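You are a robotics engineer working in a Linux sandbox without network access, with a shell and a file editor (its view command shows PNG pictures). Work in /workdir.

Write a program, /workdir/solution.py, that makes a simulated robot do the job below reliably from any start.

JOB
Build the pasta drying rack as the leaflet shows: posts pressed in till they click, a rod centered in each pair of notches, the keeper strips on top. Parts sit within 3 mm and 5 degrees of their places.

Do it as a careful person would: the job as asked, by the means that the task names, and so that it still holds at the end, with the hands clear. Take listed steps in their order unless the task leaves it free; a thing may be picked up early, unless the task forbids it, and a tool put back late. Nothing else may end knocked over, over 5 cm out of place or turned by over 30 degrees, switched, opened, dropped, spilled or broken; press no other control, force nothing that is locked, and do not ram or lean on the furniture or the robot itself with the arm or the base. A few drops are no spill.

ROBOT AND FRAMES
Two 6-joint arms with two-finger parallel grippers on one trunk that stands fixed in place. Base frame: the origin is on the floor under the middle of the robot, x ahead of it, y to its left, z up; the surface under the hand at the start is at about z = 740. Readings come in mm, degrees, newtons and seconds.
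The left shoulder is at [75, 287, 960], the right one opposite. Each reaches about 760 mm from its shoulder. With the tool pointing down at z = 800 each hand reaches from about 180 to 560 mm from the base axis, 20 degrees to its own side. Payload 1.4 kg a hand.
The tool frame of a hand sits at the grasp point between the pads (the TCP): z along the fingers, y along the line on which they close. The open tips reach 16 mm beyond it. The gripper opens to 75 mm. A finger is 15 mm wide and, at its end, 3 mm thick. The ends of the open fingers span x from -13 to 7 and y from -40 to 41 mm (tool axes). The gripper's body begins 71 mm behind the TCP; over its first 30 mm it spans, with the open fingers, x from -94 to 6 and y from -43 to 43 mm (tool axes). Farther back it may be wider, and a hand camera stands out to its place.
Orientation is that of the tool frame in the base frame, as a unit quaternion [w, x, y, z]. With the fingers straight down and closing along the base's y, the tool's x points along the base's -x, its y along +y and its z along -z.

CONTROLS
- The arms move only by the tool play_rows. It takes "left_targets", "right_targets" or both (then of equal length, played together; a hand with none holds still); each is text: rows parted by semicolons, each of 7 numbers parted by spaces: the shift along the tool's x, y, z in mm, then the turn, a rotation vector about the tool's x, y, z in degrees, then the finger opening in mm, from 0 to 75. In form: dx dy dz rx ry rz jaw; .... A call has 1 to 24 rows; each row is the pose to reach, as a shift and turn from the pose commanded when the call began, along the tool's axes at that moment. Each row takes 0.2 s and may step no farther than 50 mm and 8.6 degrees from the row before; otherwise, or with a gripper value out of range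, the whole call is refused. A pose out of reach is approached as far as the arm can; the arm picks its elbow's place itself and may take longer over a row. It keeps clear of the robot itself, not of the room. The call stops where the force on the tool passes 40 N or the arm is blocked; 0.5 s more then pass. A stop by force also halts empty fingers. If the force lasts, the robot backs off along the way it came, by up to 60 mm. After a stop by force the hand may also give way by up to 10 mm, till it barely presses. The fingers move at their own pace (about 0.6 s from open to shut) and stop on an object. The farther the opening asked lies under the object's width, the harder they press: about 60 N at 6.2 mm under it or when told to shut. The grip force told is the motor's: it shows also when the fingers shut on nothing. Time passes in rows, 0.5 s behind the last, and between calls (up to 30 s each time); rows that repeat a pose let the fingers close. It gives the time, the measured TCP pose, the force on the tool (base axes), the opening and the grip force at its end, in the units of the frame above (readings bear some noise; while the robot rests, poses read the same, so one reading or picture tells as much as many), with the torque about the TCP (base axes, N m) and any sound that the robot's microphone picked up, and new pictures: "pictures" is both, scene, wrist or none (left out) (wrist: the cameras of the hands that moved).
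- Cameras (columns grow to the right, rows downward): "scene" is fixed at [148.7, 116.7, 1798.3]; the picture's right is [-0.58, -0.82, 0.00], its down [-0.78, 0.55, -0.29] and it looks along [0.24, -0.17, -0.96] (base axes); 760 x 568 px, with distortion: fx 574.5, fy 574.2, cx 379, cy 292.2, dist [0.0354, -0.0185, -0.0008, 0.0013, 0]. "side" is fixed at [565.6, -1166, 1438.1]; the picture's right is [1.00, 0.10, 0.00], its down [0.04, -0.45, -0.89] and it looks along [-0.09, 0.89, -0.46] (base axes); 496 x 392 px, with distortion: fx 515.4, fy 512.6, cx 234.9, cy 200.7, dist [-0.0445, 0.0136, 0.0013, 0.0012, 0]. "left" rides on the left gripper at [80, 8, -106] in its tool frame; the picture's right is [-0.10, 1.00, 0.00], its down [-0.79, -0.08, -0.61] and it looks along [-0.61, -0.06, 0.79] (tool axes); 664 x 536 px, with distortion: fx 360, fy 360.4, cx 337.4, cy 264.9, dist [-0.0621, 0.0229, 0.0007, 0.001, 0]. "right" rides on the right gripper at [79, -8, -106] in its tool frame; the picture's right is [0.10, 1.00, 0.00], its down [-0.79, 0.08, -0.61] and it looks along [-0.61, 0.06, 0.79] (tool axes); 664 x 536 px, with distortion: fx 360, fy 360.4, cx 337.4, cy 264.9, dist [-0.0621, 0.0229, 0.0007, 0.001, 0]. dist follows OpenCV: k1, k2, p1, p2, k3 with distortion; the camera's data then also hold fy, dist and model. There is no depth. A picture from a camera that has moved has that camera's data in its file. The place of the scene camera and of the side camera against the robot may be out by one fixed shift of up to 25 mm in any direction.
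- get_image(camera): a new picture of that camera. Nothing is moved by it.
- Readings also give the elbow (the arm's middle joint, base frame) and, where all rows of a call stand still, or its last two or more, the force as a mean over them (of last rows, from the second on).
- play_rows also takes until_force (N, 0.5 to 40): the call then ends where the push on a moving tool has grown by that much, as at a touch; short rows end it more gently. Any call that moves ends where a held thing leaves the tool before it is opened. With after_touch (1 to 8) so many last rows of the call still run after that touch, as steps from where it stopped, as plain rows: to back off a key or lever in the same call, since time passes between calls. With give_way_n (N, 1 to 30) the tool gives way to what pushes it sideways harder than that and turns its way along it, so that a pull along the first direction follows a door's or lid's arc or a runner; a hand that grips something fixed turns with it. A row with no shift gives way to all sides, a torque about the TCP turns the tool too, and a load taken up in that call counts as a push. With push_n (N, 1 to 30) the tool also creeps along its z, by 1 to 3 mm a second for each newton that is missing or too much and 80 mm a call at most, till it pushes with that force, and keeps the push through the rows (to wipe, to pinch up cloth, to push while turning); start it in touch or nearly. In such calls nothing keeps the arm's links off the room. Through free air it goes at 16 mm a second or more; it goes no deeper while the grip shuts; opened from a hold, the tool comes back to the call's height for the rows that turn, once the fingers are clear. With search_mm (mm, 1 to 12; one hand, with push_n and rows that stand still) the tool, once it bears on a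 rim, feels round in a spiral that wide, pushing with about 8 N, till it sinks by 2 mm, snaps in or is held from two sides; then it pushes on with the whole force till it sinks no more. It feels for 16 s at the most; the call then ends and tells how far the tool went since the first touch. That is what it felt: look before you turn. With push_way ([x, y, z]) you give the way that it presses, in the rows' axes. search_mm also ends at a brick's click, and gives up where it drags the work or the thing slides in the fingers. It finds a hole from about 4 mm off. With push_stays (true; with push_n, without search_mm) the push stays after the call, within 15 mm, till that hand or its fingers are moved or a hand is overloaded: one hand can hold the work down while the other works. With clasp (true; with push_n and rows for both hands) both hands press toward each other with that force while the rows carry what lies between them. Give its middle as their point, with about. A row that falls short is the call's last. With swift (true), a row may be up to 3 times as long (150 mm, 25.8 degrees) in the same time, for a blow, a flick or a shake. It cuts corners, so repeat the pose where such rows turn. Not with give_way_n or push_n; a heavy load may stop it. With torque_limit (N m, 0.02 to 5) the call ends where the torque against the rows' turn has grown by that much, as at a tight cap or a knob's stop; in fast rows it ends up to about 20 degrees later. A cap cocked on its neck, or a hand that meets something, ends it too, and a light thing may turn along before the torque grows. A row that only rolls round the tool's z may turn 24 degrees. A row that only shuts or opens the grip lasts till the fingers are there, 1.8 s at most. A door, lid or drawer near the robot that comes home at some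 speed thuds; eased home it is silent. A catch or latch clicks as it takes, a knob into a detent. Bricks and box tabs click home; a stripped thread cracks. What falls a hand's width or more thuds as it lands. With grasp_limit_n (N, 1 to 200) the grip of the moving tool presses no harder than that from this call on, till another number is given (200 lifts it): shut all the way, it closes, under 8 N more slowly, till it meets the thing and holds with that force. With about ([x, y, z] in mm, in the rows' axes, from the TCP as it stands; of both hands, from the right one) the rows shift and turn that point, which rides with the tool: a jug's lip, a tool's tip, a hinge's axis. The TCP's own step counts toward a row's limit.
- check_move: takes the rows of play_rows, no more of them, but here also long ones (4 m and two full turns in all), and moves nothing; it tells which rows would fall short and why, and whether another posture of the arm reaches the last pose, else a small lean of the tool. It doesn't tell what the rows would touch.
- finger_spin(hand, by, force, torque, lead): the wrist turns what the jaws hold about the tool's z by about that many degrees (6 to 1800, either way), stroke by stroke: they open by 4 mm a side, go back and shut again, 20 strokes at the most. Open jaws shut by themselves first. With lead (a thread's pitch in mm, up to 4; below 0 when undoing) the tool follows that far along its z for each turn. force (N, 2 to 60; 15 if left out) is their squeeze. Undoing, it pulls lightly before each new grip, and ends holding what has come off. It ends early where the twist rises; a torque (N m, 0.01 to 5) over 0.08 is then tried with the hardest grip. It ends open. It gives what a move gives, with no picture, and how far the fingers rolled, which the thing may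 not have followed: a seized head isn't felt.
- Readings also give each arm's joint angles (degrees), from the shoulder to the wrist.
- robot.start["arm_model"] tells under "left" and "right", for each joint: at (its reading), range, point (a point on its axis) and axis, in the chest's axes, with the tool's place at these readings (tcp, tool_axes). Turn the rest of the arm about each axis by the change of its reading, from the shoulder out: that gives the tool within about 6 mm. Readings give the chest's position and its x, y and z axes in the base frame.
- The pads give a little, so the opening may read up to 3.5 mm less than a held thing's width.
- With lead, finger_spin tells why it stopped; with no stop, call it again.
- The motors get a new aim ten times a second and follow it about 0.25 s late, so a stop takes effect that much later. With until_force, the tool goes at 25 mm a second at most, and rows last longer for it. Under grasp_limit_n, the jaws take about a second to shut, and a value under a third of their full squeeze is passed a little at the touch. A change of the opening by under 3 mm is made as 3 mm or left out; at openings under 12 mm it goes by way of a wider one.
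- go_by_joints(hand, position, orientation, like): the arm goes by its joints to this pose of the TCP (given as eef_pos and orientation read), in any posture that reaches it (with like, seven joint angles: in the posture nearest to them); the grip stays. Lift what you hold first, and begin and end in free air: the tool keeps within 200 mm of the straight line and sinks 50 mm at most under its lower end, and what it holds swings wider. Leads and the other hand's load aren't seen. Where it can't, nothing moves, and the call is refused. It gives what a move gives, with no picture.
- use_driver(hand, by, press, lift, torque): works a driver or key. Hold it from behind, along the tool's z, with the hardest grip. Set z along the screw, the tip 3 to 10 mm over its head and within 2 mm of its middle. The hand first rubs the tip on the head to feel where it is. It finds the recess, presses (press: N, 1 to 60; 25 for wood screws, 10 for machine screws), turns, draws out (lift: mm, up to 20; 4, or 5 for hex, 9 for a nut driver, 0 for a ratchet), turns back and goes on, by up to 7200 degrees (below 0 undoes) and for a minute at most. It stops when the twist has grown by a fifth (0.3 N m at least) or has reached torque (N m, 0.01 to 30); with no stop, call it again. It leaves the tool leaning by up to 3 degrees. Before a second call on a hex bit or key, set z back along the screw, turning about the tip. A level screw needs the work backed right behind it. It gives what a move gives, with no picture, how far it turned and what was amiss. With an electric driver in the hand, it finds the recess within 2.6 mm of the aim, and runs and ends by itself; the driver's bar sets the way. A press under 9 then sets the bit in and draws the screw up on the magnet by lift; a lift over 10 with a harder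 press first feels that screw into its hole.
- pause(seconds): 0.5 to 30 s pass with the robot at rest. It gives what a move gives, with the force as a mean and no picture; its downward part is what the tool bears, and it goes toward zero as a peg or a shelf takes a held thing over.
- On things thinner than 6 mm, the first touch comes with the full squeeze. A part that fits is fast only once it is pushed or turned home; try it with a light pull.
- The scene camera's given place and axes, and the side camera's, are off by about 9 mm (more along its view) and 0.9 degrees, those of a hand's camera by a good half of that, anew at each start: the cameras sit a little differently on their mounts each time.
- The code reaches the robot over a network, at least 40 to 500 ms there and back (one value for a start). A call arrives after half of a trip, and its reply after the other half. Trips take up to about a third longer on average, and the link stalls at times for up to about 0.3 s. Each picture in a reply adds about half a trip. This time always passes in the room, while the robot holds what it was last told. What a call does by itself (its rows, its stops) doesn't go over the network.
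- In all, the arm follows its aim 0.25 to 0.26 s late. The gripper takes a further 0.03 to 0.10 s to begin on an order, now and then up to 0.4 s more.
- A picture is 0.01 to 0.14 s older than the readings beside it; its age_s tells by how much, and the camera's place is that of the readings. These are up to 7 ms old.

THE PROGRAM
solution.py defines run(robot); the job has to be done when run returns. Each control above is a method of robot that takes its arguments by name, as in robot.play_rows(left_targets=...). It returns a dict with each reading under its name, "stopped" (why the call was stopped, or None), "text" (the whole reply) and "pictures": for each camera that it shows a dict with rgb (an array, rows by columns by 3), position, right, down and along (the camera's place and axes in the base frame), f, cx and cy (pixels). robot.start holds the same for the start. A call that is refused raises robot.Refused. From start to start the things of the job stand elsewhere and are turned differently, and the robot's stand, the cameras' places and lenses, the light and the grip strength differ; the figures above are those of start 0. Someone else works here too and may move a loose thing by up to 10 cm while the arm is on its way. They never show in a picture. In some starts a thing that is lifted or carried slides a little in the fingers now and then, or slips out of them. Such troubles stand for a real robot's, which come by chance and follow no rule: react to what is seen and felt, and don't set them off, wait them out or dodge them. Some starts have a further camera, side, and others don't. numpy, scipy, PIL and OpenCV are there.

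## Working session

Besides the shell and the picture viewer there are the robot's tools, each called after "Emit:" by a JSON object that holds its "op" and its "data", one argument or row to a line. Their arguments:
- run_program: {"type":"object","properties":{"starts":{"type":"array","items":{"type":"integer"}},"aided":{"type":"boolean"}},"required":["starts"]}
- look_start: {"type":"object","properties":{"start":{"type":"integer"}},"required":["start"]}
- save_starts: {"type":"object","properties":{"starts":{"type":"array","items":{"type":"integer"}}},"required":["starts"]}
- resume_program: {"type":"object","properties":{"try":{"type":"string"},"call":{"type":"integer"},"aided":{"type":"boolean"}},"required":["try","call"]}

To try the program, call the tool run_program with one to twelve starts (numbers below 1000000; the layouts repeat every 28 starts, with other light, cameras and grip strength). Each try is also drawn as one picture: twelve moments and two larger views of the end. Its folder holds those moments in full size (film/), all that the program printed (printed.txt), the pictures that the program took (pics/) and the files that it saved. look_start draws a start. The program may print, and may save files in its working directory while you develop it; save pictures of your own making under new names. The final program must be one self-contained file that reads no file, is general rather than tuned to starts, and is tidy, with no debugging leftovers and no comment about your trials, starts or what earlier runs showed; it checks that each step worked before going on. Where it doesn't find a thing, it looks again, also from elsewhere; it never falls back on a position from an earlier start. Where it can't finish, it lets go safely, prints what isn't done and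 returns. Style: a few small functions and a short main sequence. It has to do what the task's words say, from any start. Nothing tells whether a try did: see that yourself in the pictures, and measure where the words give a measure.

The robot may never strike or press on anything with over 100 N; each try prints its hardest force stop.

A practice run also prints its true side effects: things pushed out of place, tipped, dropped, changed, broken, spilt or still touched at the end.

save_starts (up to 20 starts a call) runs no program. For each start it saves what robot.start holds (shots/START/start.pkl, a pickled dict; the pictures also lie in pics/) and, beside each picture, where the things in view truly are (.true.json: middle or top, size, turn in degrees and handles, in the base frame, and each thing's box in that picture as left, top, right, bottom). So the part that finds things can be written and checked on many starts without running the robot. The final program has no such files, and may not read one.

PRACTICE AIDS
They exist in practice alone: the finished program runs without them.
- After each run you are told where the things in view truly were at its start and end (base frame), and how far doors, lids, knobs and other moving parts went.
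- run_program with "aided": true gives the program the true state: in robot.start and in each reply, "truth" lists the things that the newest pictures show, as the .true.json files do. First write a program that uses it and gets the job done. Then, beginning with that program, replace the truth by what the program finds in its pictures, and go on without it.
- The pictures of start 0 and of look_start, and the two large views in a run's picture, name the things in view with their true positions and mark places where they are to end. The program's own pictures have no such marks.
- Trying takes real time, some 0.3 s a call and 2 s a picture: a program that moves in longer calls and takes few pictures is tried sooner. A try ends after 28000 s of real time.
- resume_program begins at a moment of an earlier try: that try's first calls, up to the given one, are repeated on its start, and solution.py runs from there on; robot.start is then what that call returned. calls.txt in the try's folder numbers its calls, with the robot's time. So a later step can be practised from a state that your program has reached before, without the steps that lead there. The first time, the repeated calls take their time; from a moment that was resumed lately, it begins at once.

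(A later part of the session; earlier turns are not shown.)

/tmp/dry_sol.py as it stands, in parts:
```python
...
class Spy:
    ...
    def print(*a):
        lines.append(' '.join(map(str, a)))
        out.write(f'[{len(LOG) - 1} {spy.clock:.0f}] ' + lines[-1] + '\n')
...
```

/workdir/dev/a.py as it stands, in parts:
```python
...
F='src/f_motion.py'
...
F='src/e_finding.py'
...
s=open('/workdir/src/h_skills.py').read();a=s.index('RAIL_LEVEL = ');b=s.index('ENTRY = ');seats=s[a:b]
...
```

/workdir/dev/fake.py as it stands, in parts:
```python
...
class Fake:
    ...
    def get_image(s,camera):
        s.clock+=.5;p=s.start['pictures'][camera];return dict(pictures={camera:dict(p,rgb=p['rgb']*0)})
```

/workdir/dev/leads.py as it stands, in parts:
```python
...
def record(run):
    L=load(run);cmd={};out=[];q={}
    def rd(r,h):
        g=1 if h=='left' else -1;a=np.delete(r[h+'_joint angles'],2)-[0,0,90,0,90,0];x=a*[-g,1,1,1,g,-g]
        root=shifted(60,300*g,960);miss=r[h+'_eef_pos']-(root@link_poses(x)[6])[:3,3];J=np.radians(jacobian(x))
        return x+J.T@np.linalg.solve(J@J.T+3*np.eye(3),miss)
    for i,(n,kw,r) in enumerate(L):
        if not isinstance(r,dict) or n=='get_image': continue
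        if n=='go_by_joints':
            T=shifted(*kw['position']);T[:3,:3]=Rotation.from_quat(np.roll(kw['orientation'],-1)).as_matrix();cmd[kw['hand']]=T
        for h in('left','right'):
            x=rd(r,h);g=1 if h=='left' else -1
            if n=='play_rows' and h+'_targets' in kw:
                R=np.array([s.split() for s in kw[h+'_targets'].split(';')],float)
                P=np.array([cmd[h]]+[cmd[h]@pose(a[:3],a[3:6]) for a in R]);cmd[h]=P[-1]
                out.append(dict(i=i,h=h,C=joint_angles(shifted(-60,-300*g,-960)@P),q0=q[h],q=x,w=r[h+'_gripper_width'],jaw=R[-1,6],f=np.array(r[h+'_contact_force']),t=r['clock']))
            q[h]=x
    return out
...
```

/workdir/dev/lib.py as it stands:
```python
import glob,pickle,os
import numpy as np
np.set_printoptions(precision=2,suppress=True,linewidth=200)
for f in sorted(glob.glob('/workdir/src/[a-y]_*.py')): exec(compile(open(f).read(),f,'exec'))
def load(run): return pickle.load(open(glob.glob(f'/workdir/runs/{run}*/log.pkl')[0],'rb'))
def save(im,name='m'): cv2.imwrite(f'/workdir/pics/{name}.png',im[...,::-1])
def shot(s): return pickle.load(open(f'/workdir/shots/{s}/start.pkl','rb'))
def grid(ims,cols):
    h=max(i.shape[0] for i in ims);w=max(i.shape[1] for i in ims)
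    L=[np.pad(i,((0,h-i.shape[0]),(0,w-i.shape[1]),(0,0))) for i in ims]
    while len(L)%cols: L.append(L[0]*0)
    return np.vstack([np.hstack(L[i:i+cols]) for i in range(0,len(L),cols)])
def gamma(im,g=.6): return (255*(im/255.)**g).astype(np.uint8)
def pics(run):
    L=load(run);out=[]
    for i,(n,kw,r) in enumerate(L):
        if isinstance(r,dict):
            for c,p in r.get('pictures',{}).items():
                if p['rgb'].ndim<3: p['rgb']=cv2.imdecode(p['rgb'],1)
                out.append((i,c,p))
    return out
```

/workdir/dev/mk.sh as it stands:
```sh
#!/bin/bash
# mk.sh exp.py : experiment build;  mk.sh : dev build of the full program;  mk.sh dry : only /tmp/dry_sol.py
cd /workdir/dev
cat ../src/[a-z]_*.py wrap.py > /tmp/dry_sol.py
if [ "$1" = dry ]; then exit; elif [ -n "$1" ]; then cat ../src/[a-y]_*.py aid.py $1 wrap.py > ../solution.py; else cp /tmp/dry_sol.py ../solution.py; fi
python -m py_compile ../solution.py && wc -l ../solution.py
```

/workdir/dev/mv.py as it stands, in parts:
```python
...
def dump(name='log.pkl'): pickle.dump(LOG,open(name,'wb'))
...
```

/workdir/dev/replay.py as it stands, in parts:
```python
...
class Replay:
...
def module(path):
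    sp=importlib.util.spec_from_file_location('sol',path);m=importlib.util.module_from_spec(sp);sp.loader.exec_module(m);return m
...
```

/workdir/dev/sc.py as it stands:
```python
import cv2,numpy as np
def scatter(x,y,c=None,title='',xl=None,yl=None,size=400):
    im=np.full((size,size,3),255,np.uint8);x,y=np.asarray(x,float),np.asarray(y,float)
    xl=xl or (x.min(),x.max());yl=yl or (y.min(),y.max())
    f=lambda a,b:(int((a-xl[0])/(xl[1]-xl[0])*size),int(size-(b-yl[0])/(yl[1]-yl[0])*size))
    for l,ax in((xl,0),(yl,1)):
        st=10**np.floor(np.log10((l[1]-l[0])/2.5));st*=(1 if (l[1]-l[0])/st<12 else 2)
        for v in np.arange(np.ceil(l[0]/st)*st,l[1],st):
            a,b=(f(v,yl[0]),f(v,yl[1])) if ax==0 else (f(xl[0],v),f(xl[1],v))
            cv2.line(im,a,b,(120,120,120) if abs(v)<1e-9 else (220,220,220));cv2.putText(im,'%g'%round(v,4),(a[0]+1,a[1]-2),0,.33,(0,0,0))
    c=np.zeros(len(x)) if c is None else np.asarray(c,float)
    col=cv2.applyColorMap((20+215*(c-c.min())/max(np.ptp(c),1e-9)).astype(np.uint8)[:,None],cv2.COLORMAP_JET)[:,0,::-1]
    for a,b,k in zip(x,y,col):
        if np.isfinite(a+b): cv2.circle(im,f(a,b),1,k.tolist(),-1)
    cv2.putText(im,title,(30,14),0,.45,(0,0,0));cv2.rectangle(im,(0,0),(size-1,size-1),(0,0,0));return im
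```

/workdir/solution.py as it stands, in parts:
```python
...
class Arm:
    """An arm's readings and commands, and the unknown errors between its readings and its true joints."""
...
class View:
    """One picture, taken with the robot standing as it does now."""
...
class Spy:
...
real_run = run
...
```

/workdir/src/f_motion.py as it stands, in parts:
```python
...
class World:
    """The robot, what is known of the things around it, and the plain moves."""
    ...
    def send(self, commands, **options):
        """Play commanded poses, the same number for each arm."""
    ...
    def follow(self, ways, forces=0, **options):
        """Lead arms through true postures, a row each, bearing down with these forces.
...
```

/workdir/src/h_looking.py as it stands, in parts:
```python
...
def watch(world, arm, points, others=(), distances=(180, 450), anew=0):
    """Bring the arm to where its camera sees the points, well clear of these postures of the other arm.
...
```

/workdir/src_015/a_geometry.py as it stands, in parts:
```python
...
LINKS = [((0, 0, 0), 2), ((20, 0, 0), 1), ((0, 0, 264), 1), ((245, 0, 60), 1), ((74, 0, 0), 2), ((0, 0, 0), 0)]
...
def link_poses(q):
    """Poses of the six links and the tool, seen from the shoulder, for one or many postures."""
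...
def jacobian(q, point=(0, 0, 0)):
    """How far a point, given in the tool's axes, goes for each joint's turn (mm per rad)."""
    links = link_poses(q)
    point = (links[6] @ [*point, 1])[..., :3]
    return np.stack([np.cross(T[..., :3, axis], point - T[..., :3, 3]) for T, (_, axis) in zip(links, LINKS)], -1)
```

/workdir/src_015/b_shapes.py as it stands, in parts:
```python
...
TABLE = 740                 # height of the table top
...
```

View /workdir/pics/m.png

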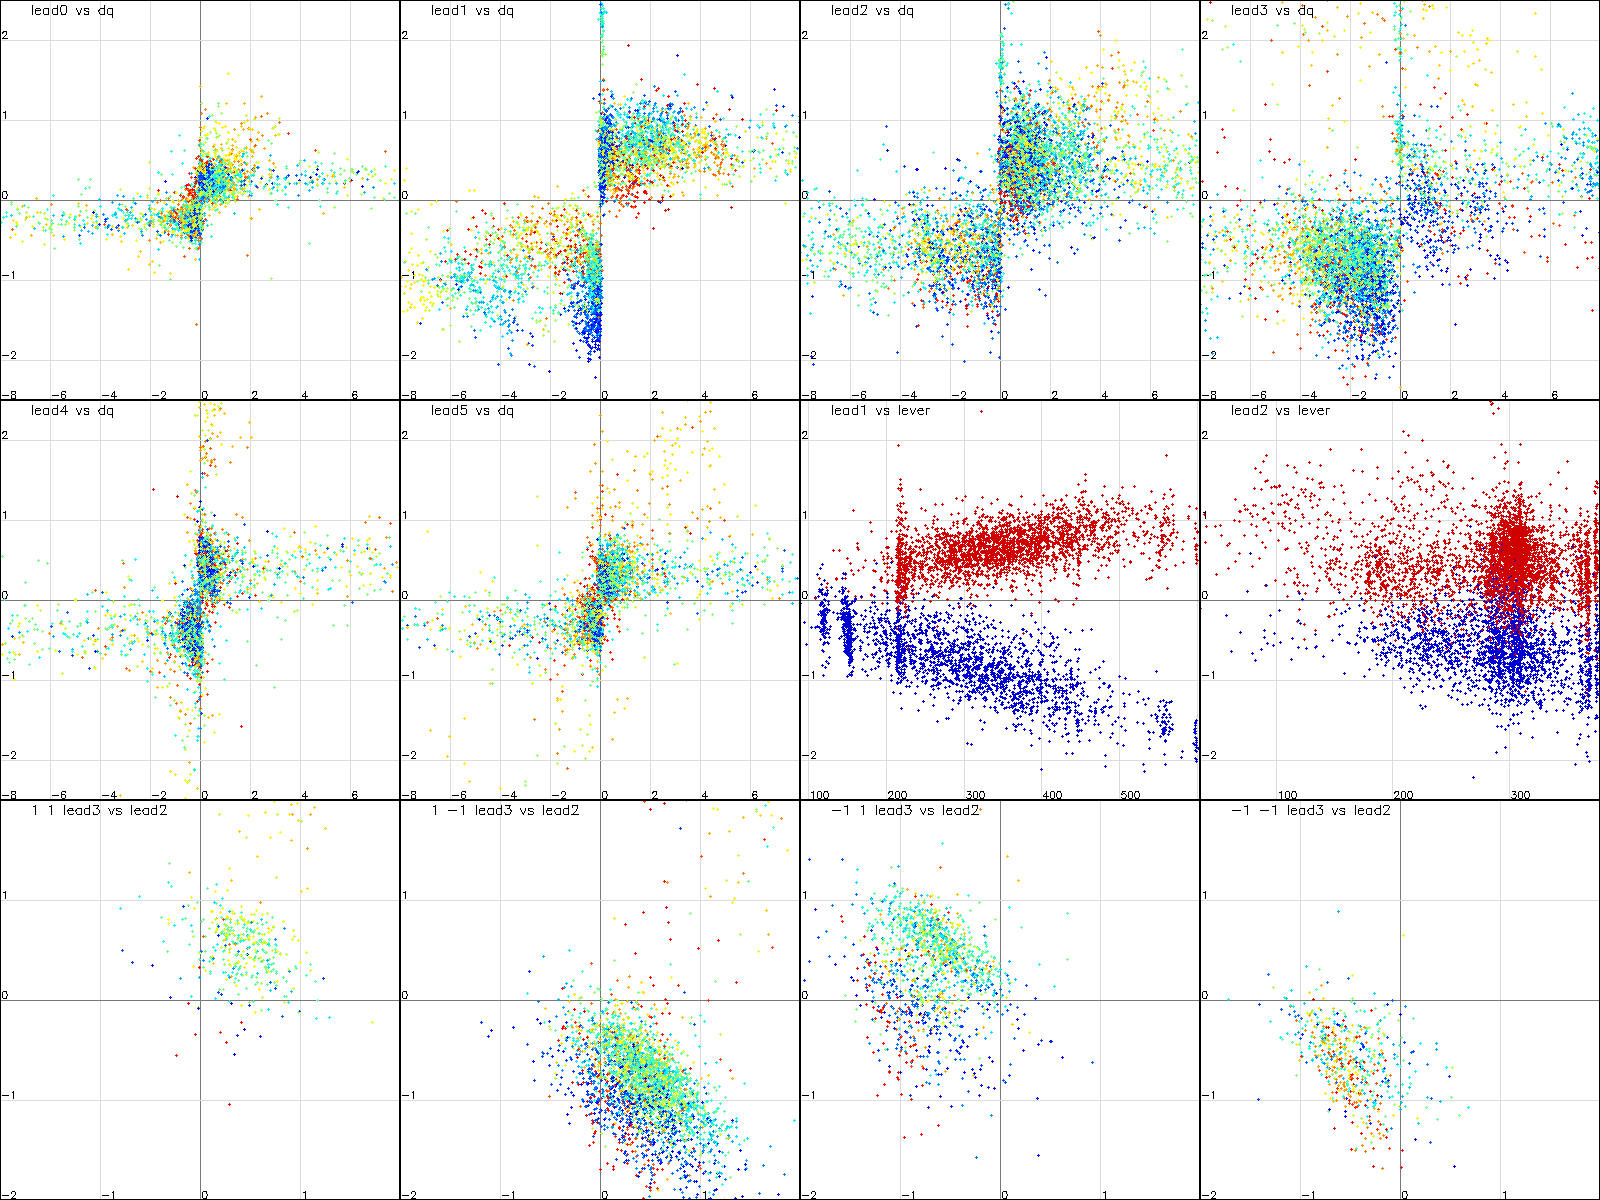

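```bash
cd /workdir/dev; export PYTHONPATH=$PYTHONPATH:/workdir/dev OMP_NUM_THREADS=1 OPENBLAS_NUM_THREADS=1; sed -i "s/f=np.array(r\[h+'_contact_force'\]),/f=np.array(r[h+'_contact_force']),m=np.array(r[h+'_wrist_torque']),/" leads.py; python leads.py; cat > /tmp/k.py <<'E'
from lib import *
from sc import scatter
D=pickle.load(open('/tmp/leads.pkl','rb'))
M=[dict(m,run=k) for k in D for m in D[k]]
I=[]
dq=np.array([m['q']-m['q0'] for m in M]);lead=np.array([m['C'][-1]-m['q'] for m in M]);n=np.array([len(m['C']) for m in M]);q=np.array([m['q'] for m in M])
K=np.array([80,80,80,10,10,10])*1000*np.pi/180
tl=[]
for m in M:
    L=link_poses(m['q']);A=np.array([T[:3,ax] for T,(_,ax) in zip(L,LINKS)])
    tl.append(-(jacobian(m['q']).T@m['f']+A@m['m']*1000)/K)
tl=np.array(tl)
for j in range(6): I.append(scatter(lead[:,j],tl[:,j],np.sign(dq[:,j]),'torque lead vs IK lead %d'%j,(-2.5,2.5),(-2.5,2.5)))
e=lead-tl
I.append(scatter(e[:,2],e[:,3],None,'e3 vs e2',(-2,2),(-2,2)))
I.append(scatter(e[:,1],e[:,2],None,'e2 vs e1',(-2,2),(-2,2)))
k=np.array([m['run']=='015_start46' and m['h']=='right' and m['i']<330 for m in M])
for j in (1,2,3): I.append(scatter(np.arange(k.sum()),e[k,j],None,'e%d in time'%j,None,(-2,2)))
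I.append(scatter(e[k,2][:-1],e[k,2][1:],None,'e2 autocorr',(-2,2),(-2,2)))
save(grid(I,4))
E
python /tmp/k.py
```

```text
/workdir/runs/014_start30 list index out of range
```

View /workdir/pics/m.png

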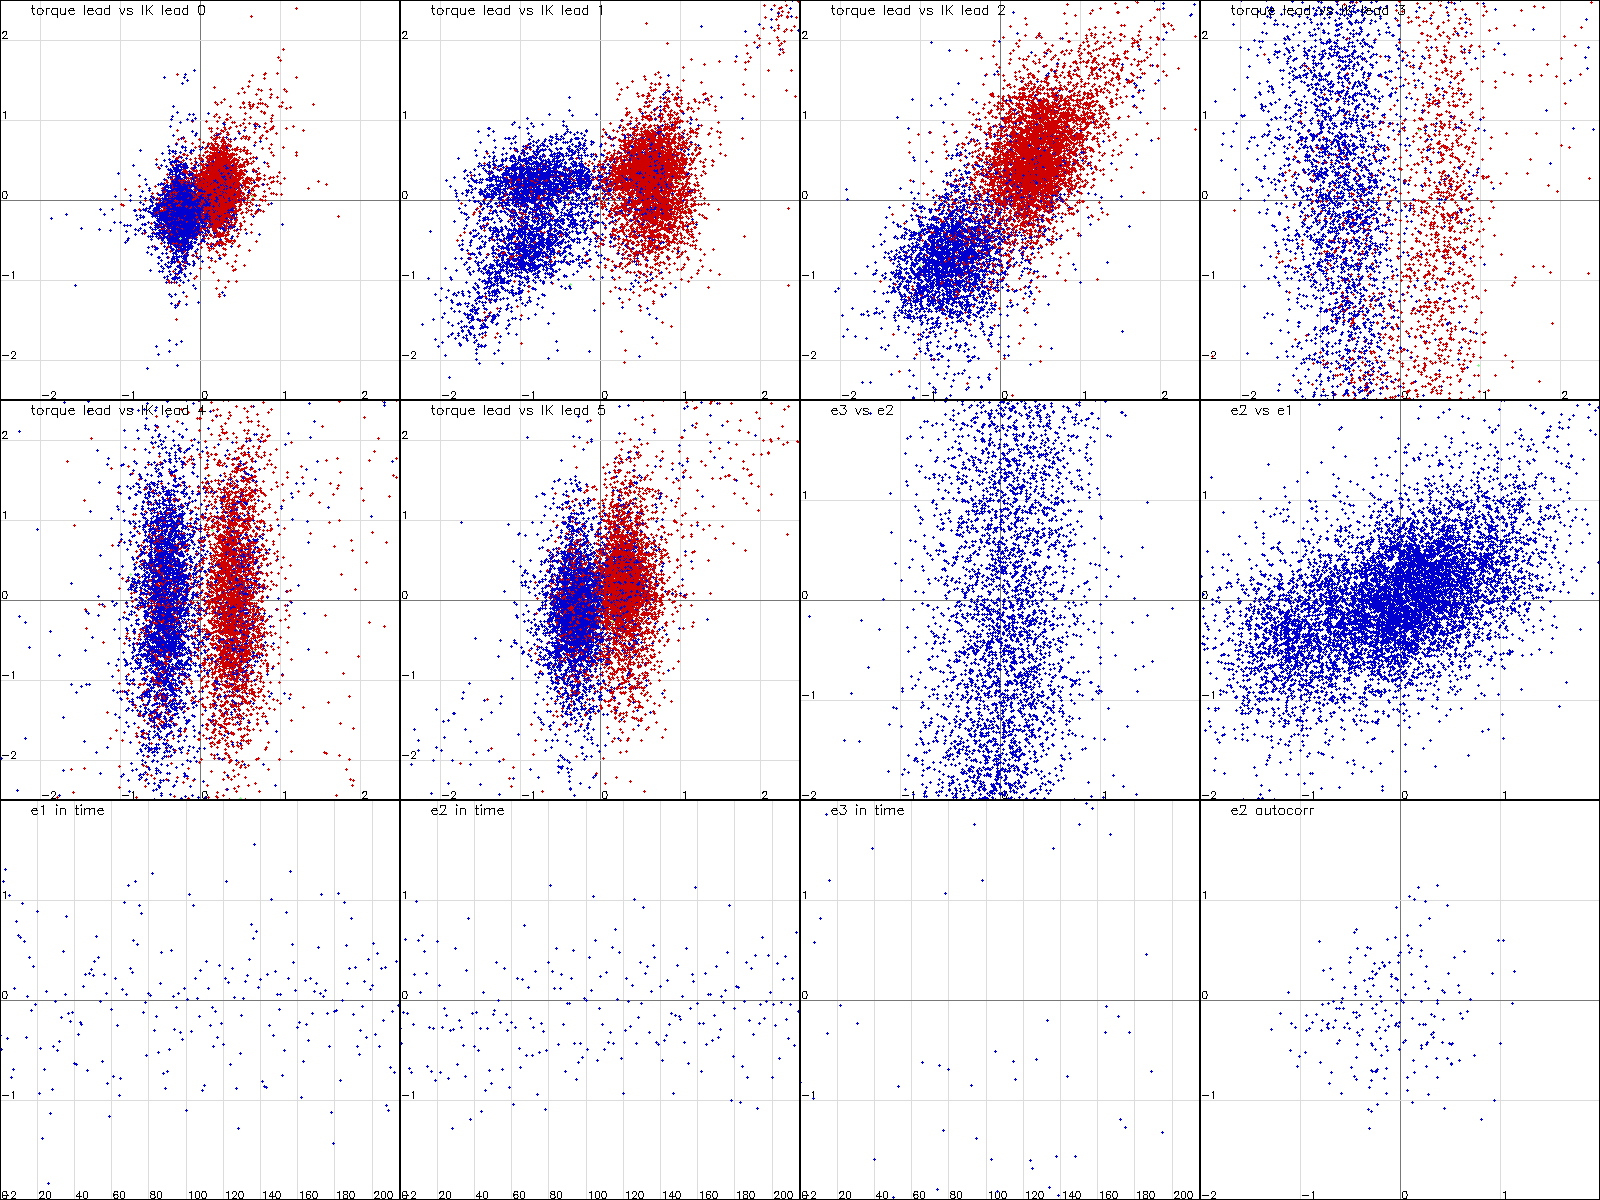

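```bash
cd /workdir/dev; export PYTHONPATH=$PYTHONPATH:/workdir/dev OMP_NUM_THREADS=1 OPENBLAS_NUM_THREADS=1; cat > /tmp/k.py <<'E'
from lib import *
from sc import scatter
D=pickle.load(open('/tmp/leads.pkl','rb'))
M=[dict(m,run=k) for k in D for m in D[k]]
I=[]
dq=np.array([m['q']-m['q0'] for m in M]);lead=np.array([m['C'][-1]-m['q'] for m in M]);n=np.array([len(m['C']) for m in M]);q=np.array([m['q'] for m in M])
mono=np.array([np.abs(np.diff(m['C'],axis=0).sum(0))>.9*np.abs(np.diff(m['C'],axis=0)).sum(0) for m in M])
free=np.array([m['jaw']>20 and abs(m['w']-m['jaw'])<2 for m in M])
lev=np.array([-jacobian(x,(-35,0,-110))[2] for x in q])
ids=np.array([m['run']+m['h'] for m in M]);U=sorted(set(ids))
res=np.full(lead.shape,np.nan)
for j in range(6):
    k=free&mono[:,j]&(abs(dq[:,j])>.25)&(abs(lead[:,j])<2.5);s=np.sign(dq[:,j])
    A=np.c_[s,s*abs(lev[:,j])/100,lev[:,j]/100,np.ones(len(s))]
    c=np.linalg.lstsq(A[k],lead[k,j],rcond=None)[0];r=lead[:,j]-A@c
    f=A[:,:2]@c[:2];sc=[]
    for u in U:
        kk=k&(ids==u)
        if kk.sum()>20:
            B=np.c_[f,np.ones(len(f))];cc=np.linalg.lstsq(B[kk],r[kk],rcond=None)[0];res[kk,j]=(r-B@cc)[kk];sc.append(cc)
    print(j,k.sum(),c,'sd',r[k].std().round(3),np.nanstd(res[:,j]).round(3),'scale sd, offset sd',np.std(sc,0))
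import numpy.ma as ma
print(ma.corrcoef(ma.masked_invalid(res).T).filled(0))
for j in range(6):
    a=np.array([(res[i,j],res[i+1,j]) for i in range(len(M)-1) if ids[i]==ids[i+1] and n[i+1]<8 and np.isfinite(res[i,j]+res[i+1,j])]);print(j,'autocorr',len(a),np.corrcoef(a.T)[0,1].round(2))
k=np.isfinite(res[:,1:4].sum(1))
cart=np.array([np.radians(jacobian(x*[0,1,1,1,0,0],(-44,0,-166.3))[:,1:4])@r for x,r in zip(q[k],res[k,1:4])])
print('wrist point sd',cart.std(0),'pitch sd',res[k,1:4].sum(1).std())
for z in (-240,-166,-100,0,60):
  for x0 in (-44,0):
    cart=np.array([np.radians(jacobian(x*[0,1,1,1,0,0],(x0,0,z))[:,1:4])@r for x,r in zip(q[k],res[k,1:4])]);print(x0,z,cart.std(0))
for j in (2,3):
    I.append(scatter(n,res[:,j],None,'res%d vs rows'%j,(0,26),(-1.5,1.5)));I.append(scatter(dq[:,j],res[:,j],None,'res%d vs dq'%j,(-10,10),(-1.5,1.5)))
    I.append(scatter(q[:,j],res[:,j],None,'res%d vs q'%j,None,(-1.5,1.5)));I.append(scatter([m['C'][-1][j]%3 for m in M],res[:,j],None,'res%d vs C mod 3'%j,None,(-1.5,1.5)))
save(grid(I,4))
E
python /tmp/k.py
```

```text
0 2886 [0.24 0.   0.   0.01] sd 0.224 0.216 scale sd, offset sd [0.15 0.05]
1 3129 [ 0.01  0.22 -0.05  0.06] sd 0.219 0.208 scale sd, offset sd [0.07 0.05]
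2 2939 [ 0.26  0.08  0.01 -0.08] sd 0.323 0.302 scale sd, offset sd [0.12 0.1 ]
3 2992 [ 0.54  0.06  0.01 -0.03] sd 0.319 0.299 scale sd, offset sd [0.13 0.08]
4 2154 [ 0.37  0.45  0.03 -0.  ] sd 0.263 0.247 scale sd, offset sd [0.18 0.05]
5 2751 [ 0.37 -0.02 -0.03  0.02] sd 0.248 0.238 scale sd, offset sd [0.13 0.05]
[[ 1.    0.01  0.01 -0.01 -0.6   0.56]
 [ 0.01  1.   -0.52  0.23  0.   -0.01]
 [ 0.01 -0.52  1.   -0.54 -0.    0.02]
 [-0.01  0.23 -0.54  1.   -0.   -0.04]
 [-0.6   0.   -0.   -0.    1.   -0.48]
 [ 0.56 -0.01  0.02 -0.04 -0.48  1.  ]]
0 autocorr 699 0.52
1 autocorr 1027 0.4
2 autocorr 806 0.36
3 autocorr 1070 0.33
4 autocorr 247 0.4
5 autocorr 656 0.39
wrist point sd [0.85 0.   1.11] pitch sd 0.27347710079256615
-44 -240 [0.89 0.   1.04]
0 -240 [0.87 0.   0.98]
-44 -166 [0.85 0.   1.11]
0 -166 [0.85 0.   1.03]
-44 -100 [0.9 0.  1.2]
0 -100 [0.92 0.   1.11]
-44 0 [1.1  0.   1.36]
0 0 [1.14 0.   1.26]
-44 60 [1.27 0.   1.47]
0 60 [1.32 0.   1.36]
```

```bash
cd /workdir/dev; export PYTHONPATH=$PYTHONPATH:/workdir/dev OMP_NUM_THREADS=1 OPENBLAS_NUM_THREADS=1; cat > /tmp/b.py <<'E'
import replay,sys,numpy as np,pickle
run=sys.argv[1]
r=replay.Replay(run,int(sys.argv[2]));m=replay.module(r.dir+'/solution.py');m.print=lambda *a,**k:None
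rd=m.Arm.read;out=[]
def read(s,rep):
    q=s.q;rd(s,rep)
    if q is None: s.play=np.zeros(6)
    else: s.play=np.clip(s.play+(s.q-q)/.1,-1,1)
m.Arm.read=read
fit=m.View.fit
def f2(s,*a,**k):
    t=fit(s,*a,**k)
    for arm in s.world.arms.values():
        if s.camera is arm.camera and t[1] and r.i>30:
            sd=np.sqrt(np.diag(arm.estimate.covariance)[arm.index[18:]])
            out.append((arm.name,r.i,arm.errors.copy(),arm.lead.copy(),arm.friction.copy(),arm.play.copy(),sd))
    return t
m.View.fit=f2
try: m.real_run(m.Spy(r))
except replay.End: pass
pickle.dump(out,open('/tmp/b_%s.pkl'%run,'wb'))
for h in('left','right'):
    O=[o for o in out if o[0]==h]
    E=np.array([o[2] for o in O]);L=np.array([o[3] for o in O]);F=np.array([o[4] for o in O]);P=np.array([o[5] for o in O])
    print(run,h,len(O),'backlash',E[-1,12:18].round(3),'slack sd',E[:,18:].std(0).round(3))
    for j in range(6):
        y=E[:,18+j]+E[:,12+j]*np.clip(L[:,j]/F[:,j],-1,1);A=np.c_[np.clip(L[:,j]/F[:,j],-1,1),L[:,j],P[:,j],np.ones(len(y))]
        c=np.linalg.lstsq(A,y,rcond=None)[0];print('   ',j,(c*100).round(1),(100*(y-A@c).std()).round(1))
E
(python /tmp/b.py 015_start46 700 > /tmp/o1 & python /tmp/b.py 015_start52 700 > /tmp/o2; wait); cat /tmp/o1 /tmp/o2
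```

```text
015_start46 left 66 backlash [-0.15 -0.07 -0.03 -0.01 -0.02 -0.01] slack sd [0.05 0.03 0.02 0.01 0.02 0.04]
    0 [-18.7  27.5  -6.2   1.1] 3.4
    1 [-5.2 -1.3 -0.6  0.9] 2.9
    2 [-1.3 -1.4 -2.   0.4] 1.1
    3 [ 5.9 -9.8 -0.2  0.6] 1.4
    4 [ -1.2 -10.9   3.9   0.7] 3.0
    5 [ 1.1 -1.  -1.9  0. ] 3.3
015_start46 right 68 backlash [-0.17 -0.06 -0.02 -0.02 -0.05 -0.03] slack sd [0.03 0.02 0.02 0.01 0.04 0.02]
    0 [-10.4 -10.8  -1.6  -0.6] 3.2
    1 [-6.4 -1.9  1.6 -0.4] 2.0
    2 [-1.3 -2.2  0.   0.7] 1.9
    3 [ 1.2 -1.1 -0.1  1.2] 1.6
    4 [-2.4  1.3 -0.3 -0.1] 4.5
    5 [-5.8  3.   0.1 -0.1] 2.3
015_start52 left 67 backlash [-0.14 -0.05  0.    0.03 -0.02 -0.  ] slack sd [0.03 0.04 0.04 0.08 0.04 0.03]
    0 [ -8.9 -12.4  -2.9  -0.8] 3.2
    1 [-4.4 -5.6  5.5  1.4] 2.9
    2 [  4.9 -11.9   1.2  -3. ] 4.3
    3 [ 1.7 -7.3  6.5 -5.2] 6.8
    4 [-3.5 -0.5  2.1 -0.2] 3.6
    5 [  7.  -10.7  -0.1  -1.3] 3.0
015_start52 right 64 backlash [-0.17 -0.05 -0.02 -0.03 -0.1  -0.04] slack sd [0.04 0.02 0.01 0.01 0.01 0.02]
    0 [-10.6  -4.   -5.    0.7] 3.0
    1 [-1.3 -1.4 -1.4 -0.5] 1.8
    2 [-0.6 -1.1 -0.3  0.3] 1.0
    3 [-1.7 -1.1  0.4  0.3] 1.4
    4 [-6.2 -6.6  0.1  0.3] 1.6
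    5 [-4.   1.  -0.3 -0.1] 2.1
```

```bash
cd /workdir/runs; grep -n "" 015_start47/dev.txt | sed -n '/\[43[0-9] /,$p' | grep -v -E "confirm|in hand|shut|grasp miss" | cut -c1-150 | tail -120
```

```text
335:[452 795]   sits post 0.29 0.2 True
336:[452 795]   sits post 0.13 0.46 True
337:[452 795]   sits post 0.05 -0.11 True
338:[452 795]   sits rail 0.26 -0.1 True
339:[452 795]   sits rail 1.14 -0.02 True
340:[452 795]   sits rod 0.73 -0.26 True
341:[452 795] fill rod [-96.   0.] right 1.4 [-3.5   0.    6.06] [ 0.5   0.   -0.87] t 795.1
342:[452 795]   watch left 182 4.8
350:[470 824]   over [ 1.27 15.84] [ 0.04 -0.15 -0.06]
351:[471 826]   down 3 [1.21 4.5 ] [ 0.  -0.1  2.1]
352:[472 827]   down -1.5 [1.03 0.03] [ 0.4 -1.1  4. ]
356:[480 832]   sits rod 0.75 -0.22 True
357:[480 832] fill rod [-64.   0.] left 1.6 [-1.81  0.    6.76] [ 0.26  0.   -0.97] t 832.3
358:[480 832]   watch right 119 4.4
366:[500 874]   over [ 0.33 15.28] [0.14 0.04 0.04]
367:[501 876]   down 3 [0.95 5.85] [ 2.3 -3.9  1.1]
368:[502 878]   down -1.5 [1.09 0.42] [ 3.5 -2.5  1.5]
372:[510 883]   sits rod 0.46 -0.17 True
373:[510 883] fill rod [-32.   0.] left 1.5 [-2.39  0.    6.58] [ 0.34  0.   -0.94] t 882.6
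374:[510 883]   watch right 0 3.4
382:[529 917]   over [ 0.35 17.29] [ 0.19 -0.13  0.09]
383:[530 919]   down 3 [0.77 1.04] [ 3.8 -4.2  2. ]
384:[531 920]   down -1.5 [ 0.86 -0.24] [ 3.1 -3.9  2.4]
388:[539 925]   sits rod 0.5 -0.22 True
389:[539 925] fill rod [0. 0.] left 1.4 [-2.39  0.    6.58] [ 0.34  0.   -0.94] t 924.8
390:[539 925]   watch right 0 3.7
398:[558 959]   over [ 0.82 17.22] [0.02 0.06 0.07]
399:[559 961]   down 3 [1.59 6.17] [ 0.8  0.1 -0.3]
400:[560 962]   down -1.5 [1.28 0.71] [-0.8 -0.4  1.6]
404:[568 968]   sits rod 1.37 -0.33 True
405:[568 968] fill rod [32.  0.] left 1.3 [-2.39  0.    6.58] [ 0.34  0.   -0.94] t 967.5
406:[568 968]   watch right 190 3.9
414:[588 1004]   over [ 0.45 16.41] [0.05 0.06 0.06]
415:[589 1006]   down 3 [1.44 6.86] [ 4.  -2.   2.4]
416:[590 1007]   down -1.5 [ 0.41 -0.36] [-1.2  0.9  1.2]
420:[598 1012]   sits rod 0.53 0.12 True
421:[598 1012] fill rod [64.  0.] left 1.3 [-2.39  0.    6.58] [ 0.34  0.   -0.94] t 1012.4
422:[598 1012]   watch right 0 3.1
430:[621 1050]   over [ 0.53 17.04] [-0.01 -0.19 -0.18]
431:[622 1052]   down 3 [0.94 4.72] [0.3 0.1 2.3]
432:[623 1053]   down -1.5 [ 0.42 -0.2 ] [-0.2 -0.4  2.4]
436:[631 1058]   sits rod 0.4 -0.17 True
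437:[631 1058] fill rod [96.  0.] left 1.4 [-2.96  0.    6.34] [ 0.42  0.   -0.91] t 1058.2
438:[631 1058]   watch right 0 3.4
446:[651 1092]   over [ 0.37 15.56] [ 0.01 -0.14 -0.03]
447:[652 1094]   down 3 [0.31 3.8 ] [-0.1  0.4  1.3]
448:[653 1096]   down -1.5 [0.42 0.55] [ 3.6 -1.   2.1]
452:[661 1100]   sits rod 1.22 -0.33 True
453:[661 1100] fill rod [128.   0.] left 1.7 [-2.96  0.    6.34] [ 0.42  0.   -0.91] t 1100.5
454:[661 1100]   watch right 0 3.7
462:[680 1133]   over [ 0.75 17.78] [ 0.03 -0.14  0.06]
463:[681 1135]   down 3 [1.36 5.77] [ 1.3 -1.5 -0.5]
464:[682 1137]   down -1.5 [ 0.54 -0.19] [-0.9 -0.6  2.8]
468:[690 1141]   sits rod 0.75 -0.18 True
469:[690 1141]   watch left 216 10.1
470:[692 1148]   watch right 84 7.6
471:[694 1152]   sits post 0.07 -0.19 True
472:[694 1152]   sits post 0.33 0.22 True
473:[694 1152]   sits post 0.21 0.27 True
474:[694 1152]   sits post 0.09 -0.15 True
475:[694 1152]   sits rail 0.19 -0.05 True
476:[694 1152]   sits rail 1.09 -0.1 True
477:[694 1152]   sits rod 1.16 0.01 True
478:[694 1152]   sits rod 0.38 -0.17 True
479:[694 1152]   sits rod 2.27 -0.31 True
480:[694 1152]   sits rod 1.17 -0.28 True
481:[694 1152]   sits rod 0.43 -0.32 True
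482:[694 1152]   sits rod 0.66 -0.25 True
483:[694 1152]   sits rod 0.62 -0.32 True
484:[694 1152]   sits rod 1.27 -0.32 True
485:[694 1152]   sits rod 1.28 -0.3 True
486:[694 1152] fill rod [0. 0.] right 1.5 [-3.5   0.    6.06] [ 0.5   0.   -0.87] t 1151.5
487:[694 1152]   watch left 153 4.6
495:[712 1178]   over [ 0.69 15.34] [ 0.16 -0.2  -0.22]
496:[713 1180]   down 3 [1.24 5.04] [-0.7 -0.1  2.2]
497:[714 1181]   down -1.5 [0.46 0.31] [1.4 0.4 4.4]
501:[722 1186]   sits rod 0.25 -0.14 True
502:[722 1186]   watch left 109 7.5
503:[724 1190]   watch right 28 10.1
504:[726 1196]   sits post 0.07 -0.17 True
505:[726 1196]   sits post 0.34 0.22 True
506:[726 1196]   sits post 0.21 0.28 True
507:[726 1196]   sits post 0.07 -0.15 True
508:[726 1196]   sits rail 0.18 -0.01 True
509:[726 1196]   sits rail 1.05 -0.09 True
510:[726 1196]   sits rod 0.36 -0.1 True
511:[726 1196]   sits rod 0.79 -0.18 True
512:[726 1196]   sits rod 0.32 -0.3 True
513:[726 1196]   sits rod 1.28 -0.32 True
514:[726 1196]   sits rod 0.89 -0.6 True
515:[726 1196]   sits rod 0.87 -0.22 True
516:[726 1196]   sits rod 0.55 -0.16 True
517:[726 1196]   sits rod 1.48 -0.35 True
518:[726 1196]   sits rod 2.46 -0.31 True
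519:[726 1196] fill rod [-32.   0.] right 1.4 [-3.5   0.    6.06] [ 0.5   0.   -0.87] t 1196.0
520:[726 1196]   watch left 54 4.4
528:[744 1221]   over [ 0.62 18.5 ] [-0.19 -0.29  0.06]
529:[745 1224]   down 3 [2.76 8.51] [0.7 0.2 8.4]
532:[752 1231]   over [ 0.26 15.76] [-0.22 -0.01  0.01]
533:[753 1233]   down 3 [1.61 3.39] [1.  3.6 1. ]
534:[754 1234]   down -1.5 [0.7  0.07] [3.7 2.3 3.7]
538:[762 1239]   sits rod 1.55 -0.35 True
539:[762 1239]   watch left 100 8.0
540:[764 1243]   watch right 40 10.1
541:[767 1251]   sits post 0.07 -0.19 True
542:[767 1251]   sits post 0.28 0.23 True
543:[767 1251]   sits post 0.22 0.29 True
544:[767 1251]   sits post 0.08 -0.15 True
545:[767 1251]   sits rail 0.19 -0.0 True
546:[767 1251]   sits rail 1.01 -0.08 True
547:[767 1251]   sits rod 2.4 -0.17 True
548:[767 1251]   sits rod 0.8 -0.1 True
549:[767 1251]   sits rod 0.32 -0.22 True
550:[767 1251]   sits rod 1.1 -0.24 True
551:[767 1251]   sits rod 0.7 -0.01 True
552:[767 1251]   sits rod 0.71 -0.11 True
553:[767 1251]   sits rod 0.32 -0.2 True
554:[767 1251]   sits rod 0.91 -0.05 True
555:[767 1251]   sits rod 1.37 -0.26 True
556:[770 1265] Not done: 1 rods to place, 2 strips to place
```

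```bash
cd /workdir/dev; cat aid.py; cat > x2.py <<'E'
def run(robot):
    w=World(robot)
    w.fixtures['unseen'] = np.eye(4), (170, -1500, 0), (1500, 1500, TABLE + 265)
    arm=w.arms['right']
    w.follow({arm: [arm.joints - [0, 22, 0, 0, 0, 0]]})
    watch(w,arm,np.array([(480,-50,770.)]),distances=(350,400))
    def grey(): return cv2.cvtColor(robot.get_image(camera='right')['pictures']['right']['rgb'],cv2.COLOR_RGB2GRAY)[20:220,130:530].astype(np.float32)
    def cmd(q,n=2): w.send({arm:[arm.root@link_poses(q)[6]]*n})
    H=cv2.createHanningWindow((400,200),cv2.CV_32F)
    for j,f in ((0,.24),(1,.7),(2,.5),(4,.4)):
        e=np.eye(6)[j]
        for s in (1,-1):
            cmd(arm.q+2*s*e);g=grey();q=arm.q
            print('joint',j,s,'lead',arm.lead)
            for k in (0,-.6,0,.6):
                cmd(q+k*f*s*e);print('   ',k,'dq',arm.q-q,'px',np.round(cv2.phaseCorrelate(g.copy(),grey(),H)[0],2))
    for n in (1,1,1,1,2,2,2,2,6,6,6,6,12,12):
        q=arm.q;cmd(q,n);print('hold',n,arm.q-q)
    print('end')
E
./mk.sh x2.py
```

```text
def aim(at, az=0, tilt=0, roll=0, side=0):
    return pose(at, (0, 0, az)) @ turned(0, 180 - tilt, 0) @ turned(side, 0, 0) @ turned(0, 0, roll)


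UP = turned(0, -90, 0)


def from_truth(world, truth):
    seen = set()
    todo = {k: world.of_kind(k) for k in ('base', 'rail', 'strip', 'rod', 'post')}
    posts = []
    for t in truth:
        k = t['name'].split()[-1]; c = np.array(t['centre'])
        if (k, tuple(c)) in seen or k not in todo: continue
        seen.add((k, tuple(c)))
        if k == 'post': posts.append((c, t['yaw'])); continue
        p = todo[k].pop(0); p.known = True
        z = dict(base=740, rail=751, strip=746, rod=758)[k]
        p.put(pose((c[0], c[1], z), (0, 0, t['yaw'])), [.5, .5, .5 * (k == 'rod'), 0, 0, .4])
    posts.sort(key=lambda p: p[0][0]); a, b = posts[0][0], posts[1][0]
    for i, p in enumerate(todo['post']):
        c = a + i * (b - a); p.known = True
        p.put(pose((c[0], c[1], 748 + TENON)) @ UP, [1, 1 + i, 1 + i, 0, .5, .5])


def viewpoints_old(world, arm, target, n=300, dist=(220, 380)):
    """random clear postures whose camera has the target in the open part of its picture"""
    out = []
    for _ in range(n):
        R = aim((0, 0, 0), RANDOM.uniform(-70, 70), RANDOM.uniform(-15, 70), RANDOM.uniform(-100, 100), RANDOM.uniform(-35, 35))
        d = apply(R, unit(np.array([-.3, 0, .95])))
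        R[:3, 3] = target - d * RANDOM.uniform(*dist) - apply(R, arm.camera.local[:3, 3])
        out.append(R)
    q = arm.posture(np.array(out)); q = q[leeway(q) > 6]
    return q[world.clearance(arm, q) > 35]


def show(world, name, tag=''):
    v = world.view(name); parts = [p for p in world.parts if p.known]
    t = v.fit(parts); s = t.sum(0)
    print('look', len(LOG) - 1, name, tag, '%d/%d' % (s[1], s[0]), '|u| %.1f' % norm(v.last[2]) if hasattr(v, 'last') else '')
    return v


def begin(robot, n=5):
    w = World(robot); from_truth(w, robot.start['truth'])
    if w.base.pose()[1, 0] < 0: w.base.put(w.base.pose() @ turned(0, 0, 180), [.5, .5, 0, 0, 0, .4])
    L, R = w.arms['left'], w.arms['right']
    for a in (L, R): w.anchor(a)
    for a in (L, R):
        w.glide(a, shifted(0, 0, max(0, 1040 - a.pose()[2, 3])) @ a.pose() @ turned(0, -8, 0), 150)
        home(w, a)
    w.look('scene', 'side')
    for a in (L, R):
        for k in range(n):
            q = viewpoints(a, w.base.pose()[:3, 3] + [-60, 60 * a.side, 20], (220, 380))[:60]
            w.travel(a, q[w.clearance(a, q) > 35][0]); w.look(a.name)
        home(w, a)
    return w, L, R


def home(w, a): w.travel(a, a.posture(aim((330, 450 * a.side, 1070), 20 * a.side, 35)))
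def sounds(): return [l for l in LOG[-1][2]['text'].split('\n') if l and not l.startswith(('left_', 'right_', 'chest', 'clock')) and 'allow a turn' not in l]
1815 ../solution.py
```

Emit:
{"op": "run_program", "data": {
  "starts": [46],
  "aided": true
}}

```text
start 46: the program ran to its end; ended at 65 s after 97 calls; force stops 0; side effects: none; picture: runs/016_start46/film.png
truly, at the start (base frame, mm): pasta rack base middle [616.0, -8.0, 753.0], turned -91.0 degrees; notched rail middle [407.0, -3.0, 751.0], turned -92.0 degrees; keeper strip middle [480.0, -56.0, 746.0], turned 85.0 degrees; notched rail middle [331.0, -25.0, 751.0], turned -94.0 degrees; keeper strip middle [497.0, -282.0, 746.0], turned -6.0 degrees; drying rod middle [351.0, 385.0, 758.0], turned -107.0 degrees; drying rod middle [385.0, 374.0, 758.0], turned -107.0 degrees; drying rod middle [418.0, 364.0, 758.0], turned -107.0 degrees; drying rod middle [452.0, 354.0, 758.0], turned -107.0 degrees; drying rod middle [483.0, 344.0, 758.0], turned -107.0 degrees; drying rod middle [519.0, 333.0, 758.0], turned -107.0 degrees; drying rod middle [552.0, 323.0, 758.0], turned -107.0 degrees; drying rod middle [583.0, 313.0, 758.0], turned -107.0 degrees; drying rod middle [619.0, 302.0, 758.0], turned -107.0 degrees; rack post middle [349.0, -387.0, 872.0], turned -102.0 degrees; rack post middle [417.0, -401.0, 872.0], turned -102.0 degrees
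truly, at the end (base frame, mm): pasta rack base middle [616.0, -8.0, 753.0], turned -91.0 degrees; notched rail middle [407.0, -3.0, 751.0], turned -92.0 degrees; keeper strip middle [480.0, -56.0, 746.0], turned 85.0 degrees; notched rail middle [331.0, -25.0, 751.0], turned -94.0 degrees; keeper strip middle [497.0, -282.0, 746.0], turned -6.0 degrees; drying rod middle [351.0, 385.0, 758.0], turned -107.0 degrees; drying rod middle [385.0, 374.0, 758.0], turned -107.0 degrees; drying rod middle [418.0, 364.0, 758.0], turned -107.0 degrees; drying rod middle [452.0, 354.0, 758.0], turned -107.0 degrees; drying rod middle [483.0, 344.0, 758.0], turned -107.0 degrees; drying rod middle [519.0, 333.0, 758.0], turned -107.0 degrees; drying rod middle [552.0, 323.0, 758.0], turned -107.0 degrees; drying rod middle [583.0, 313.0, 758.0], turned -107.0 degrees; drying rod middle [619.0, 302.0, 758.0], turned -107.0 degrees; rack post middle [349.0, -387.0, 872.0], turned -102.0 degrees; rack post middle [417.0, -401.0, 872.0], turned -102.0 degrees
end | troubles 0 real 87 cpu 2
```

```bash
cd /workdir/runs; cat 016_start46/dev.txt
```

```text
[3 3]   watch right 0 20.0
[5 4] joint 0 1 lead [ 0.58 -0.02 -0.02 -0.   -0.12  0.1 ]
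[7 5]     0 dq [-0.05  0.02 -0.04  0.04 -0.04 -0.01] px [0. 0.]
[9 6]     -0.6 dq [-0.17  0.02 -0.03  0.06  0.02  0.  ] px [-0.04  0.03]
[11 7]     0 dq [-0.17  0.02 -0.03  0.06  0.02  0.  ] px [-0.02 -0.01]
[13 8]     0.6 dq [-0.05  0.02 -0.03  0.05  0.04  0.  ] px [-0.01  0.03]
[15 9] joint 0 -1 lead [-0.36  0.03 -0.02  0.06  0.13  0.  ]
[17 10]     0 dq [-0.01  0.01  0.01  0.    0.09 -0.1 ] px [ 0.01 -0.01]
[19 11]     -0.6 dq [ 0.12  0.01  0.01 -0.01  0.02  0.  ] px [ 0.1  -0.09]
[21 12]     0 dq [ 0.2   0.01 -0.02 -0.03  0.   -0.  ] px [ 0.04 -0.02]
[23 13]     0.6 dq [ 0.    0.01 -0.03 -0.04  0.1  -0.1 ] px [ 0.06 -0.02]
[25 14] joint 1 1 lead [-0.09  0.48 -0.05 -0.03  0.1  -0.1 ]
[27 16]     0 dq [ 0.01 -0.02 -0.01  0.01  0.01  0.  ] px [0.01 0.01]
[29 17]     -0.6 dq [ 0.16 -0.06  0.01 -0.02 -0.03 -0.01] px [0.16 0.06]
[31 18]     0 dq [-0.04 -0.01 -0.01  0.01 -0.03 -0.01] px [0.07 0.08]
[33 19]     0.6 dq [-0.13 -0.01  0.04 -0.05  0.08 -0.11] px [ 0.12 -0.06]
[35 20] joint 1 -1 lead [-0.02 -0.58  0.08 -0.04 -0.02 -0.01]
[37 21]     0 dq [ 0.01  0.02  0.01 -0.01  0.01  0.  ] px [0.05 0.01]
[39 22]     -0.6 dq [ 0.01  0.03  0.02 -0.01  0.01  0.  ] px [-0.12 -0.02]
[41 23]     0 dq [ 0.03  0.03  0.02 -0.01  0.02  0.  ] px [-0.07  0.07]
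[43 24]     0.6 dq [ 0.26  0.01  0.02  0.01 -0.12  0.1 ] px [-0.01 -0.09]
[45 25] joint 2 1 lead [ 0.04  0.07  0.16 -0.   -0.04 -0.01]
[47 26]     0 dq [ 0.01  0.04 -0.03  0.04  0.   -0.09] px [-0.    0.03]
[49 27]     -0.6 dq [-0.04  0.04 -0.03  0.03 -0.03 -0.1 ] px [-0.01  0.01]
[51 28]     0 dq [-0.11  0.03 -0.04  0.03 -0.01 -0.1 ] px [-0.01  0.04]
[53 29]     0.6 dq [-0.1  -0.03  0.05 -0.01 -0.   -0.1 ] px [-0.09  0.15]
[55 30] joint 2 -1 lead [ 0.14 -0.09 -0.53 -0.03 -0.07  0.  ]
[57 31]     0 dq [-0.01 -0.01  0.04 -0.04 -0.01 -0.01] px [-0.01  0.02]
[59 32]     -0.6 dq [-0.   -0.08  0.15 -0.06 -0.   -0.01] px [-0.27  0.36]
[61 34]     0 dq [-0.04 -0.    0.09 -0.01 -0.03 -0.01] px [-0.25  0.36]
[63 35]     0.6 dq [ 0.01 -0.01  0.07 -0.01  0.   -0.  ] px [-0.24  0.64]
[65 36] joint 4 1 lead [-0.02  0.01 -0.   -0.01  0.38 -0.  ]
[67 37]     0 dq [-0.07 -0.01  0.    0.01  0.02 -0.09] px [-0.12  0.02]
[69 38]     -0.6 dq [-0.09  0.    0.    0.    0.01 -0.1 ] px [-0.1  -0.03]
[71 39]     0 dq [-0.09 -0.01  0.01  0.01  0.   -0.1 ] px [-0.12  0.06]
[73 40]     0.6 dq [ 0.08  0.   -0.   -0.   -0.01 -0.  ] px [-0.05 -0.03]
[75 41] joint 4 -1 lead [ 0.07  0.04 -0.04  0.02 -0.42  0.1 ]
[77 42]     0 dq [ 0.02  0.01  0.01 -0.    0.02  0.  ] px [-0.03  0.02]
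[79 43]     -0.6 dq [ 0.18 -0.01  0.06 -0.03 -0.01 -0.01] px [-0.  0.]
[81 44]     0 dq [ 0.02  0.03  0.03 -0.    0.02  0.  ] px [-0.05  0.01]
[83 45]     0.6 dq [ 0.02  0.04  0.04 -0.    0.02  0.  ] px [-0.04 -0.02]
[84 46] hold 1 [ 0.06  0.    0.   -0.   -0.03 -0.01]
[85 47] hold 1 [ 0.02  0.   -0.   -0.    0.01  0.  ]
[86 48] hold 1 [0. 0. 0. 0. 0. 0.]
[87 48] hold 1 [0. 0. 0. 0. 0. 0.]
[88 49] hold 2 [0. 0. 0. 0. 0. 0.]
[89 50] hold 2 [0. 0. 0. 0. 0. 0.]
[90 51] hold 2 [0. 0. 0. 0. 0. 0.]
[91 52] hold 2 [0. 0. 0. 0. 0. 0.]
[92 54] hold 6 [ 0.01 -0.01  0.    0.01  0.01  0.  ]
[93 56] hold 6 [ 0.04  0.    0.    0.   -0.04 -0.01]
[94 57] hold 6 [0. 0. 0. 0. 0. 0.]
[95 59] hold 6 [0. 0. 0. 0. 0. 0.]
[96 62] hold 12 [0. 0. 0. 0. 0. 0.]
[97 65] hold 12 [0. 0. 0. 0. 0. 0.]
[97 65] end
```

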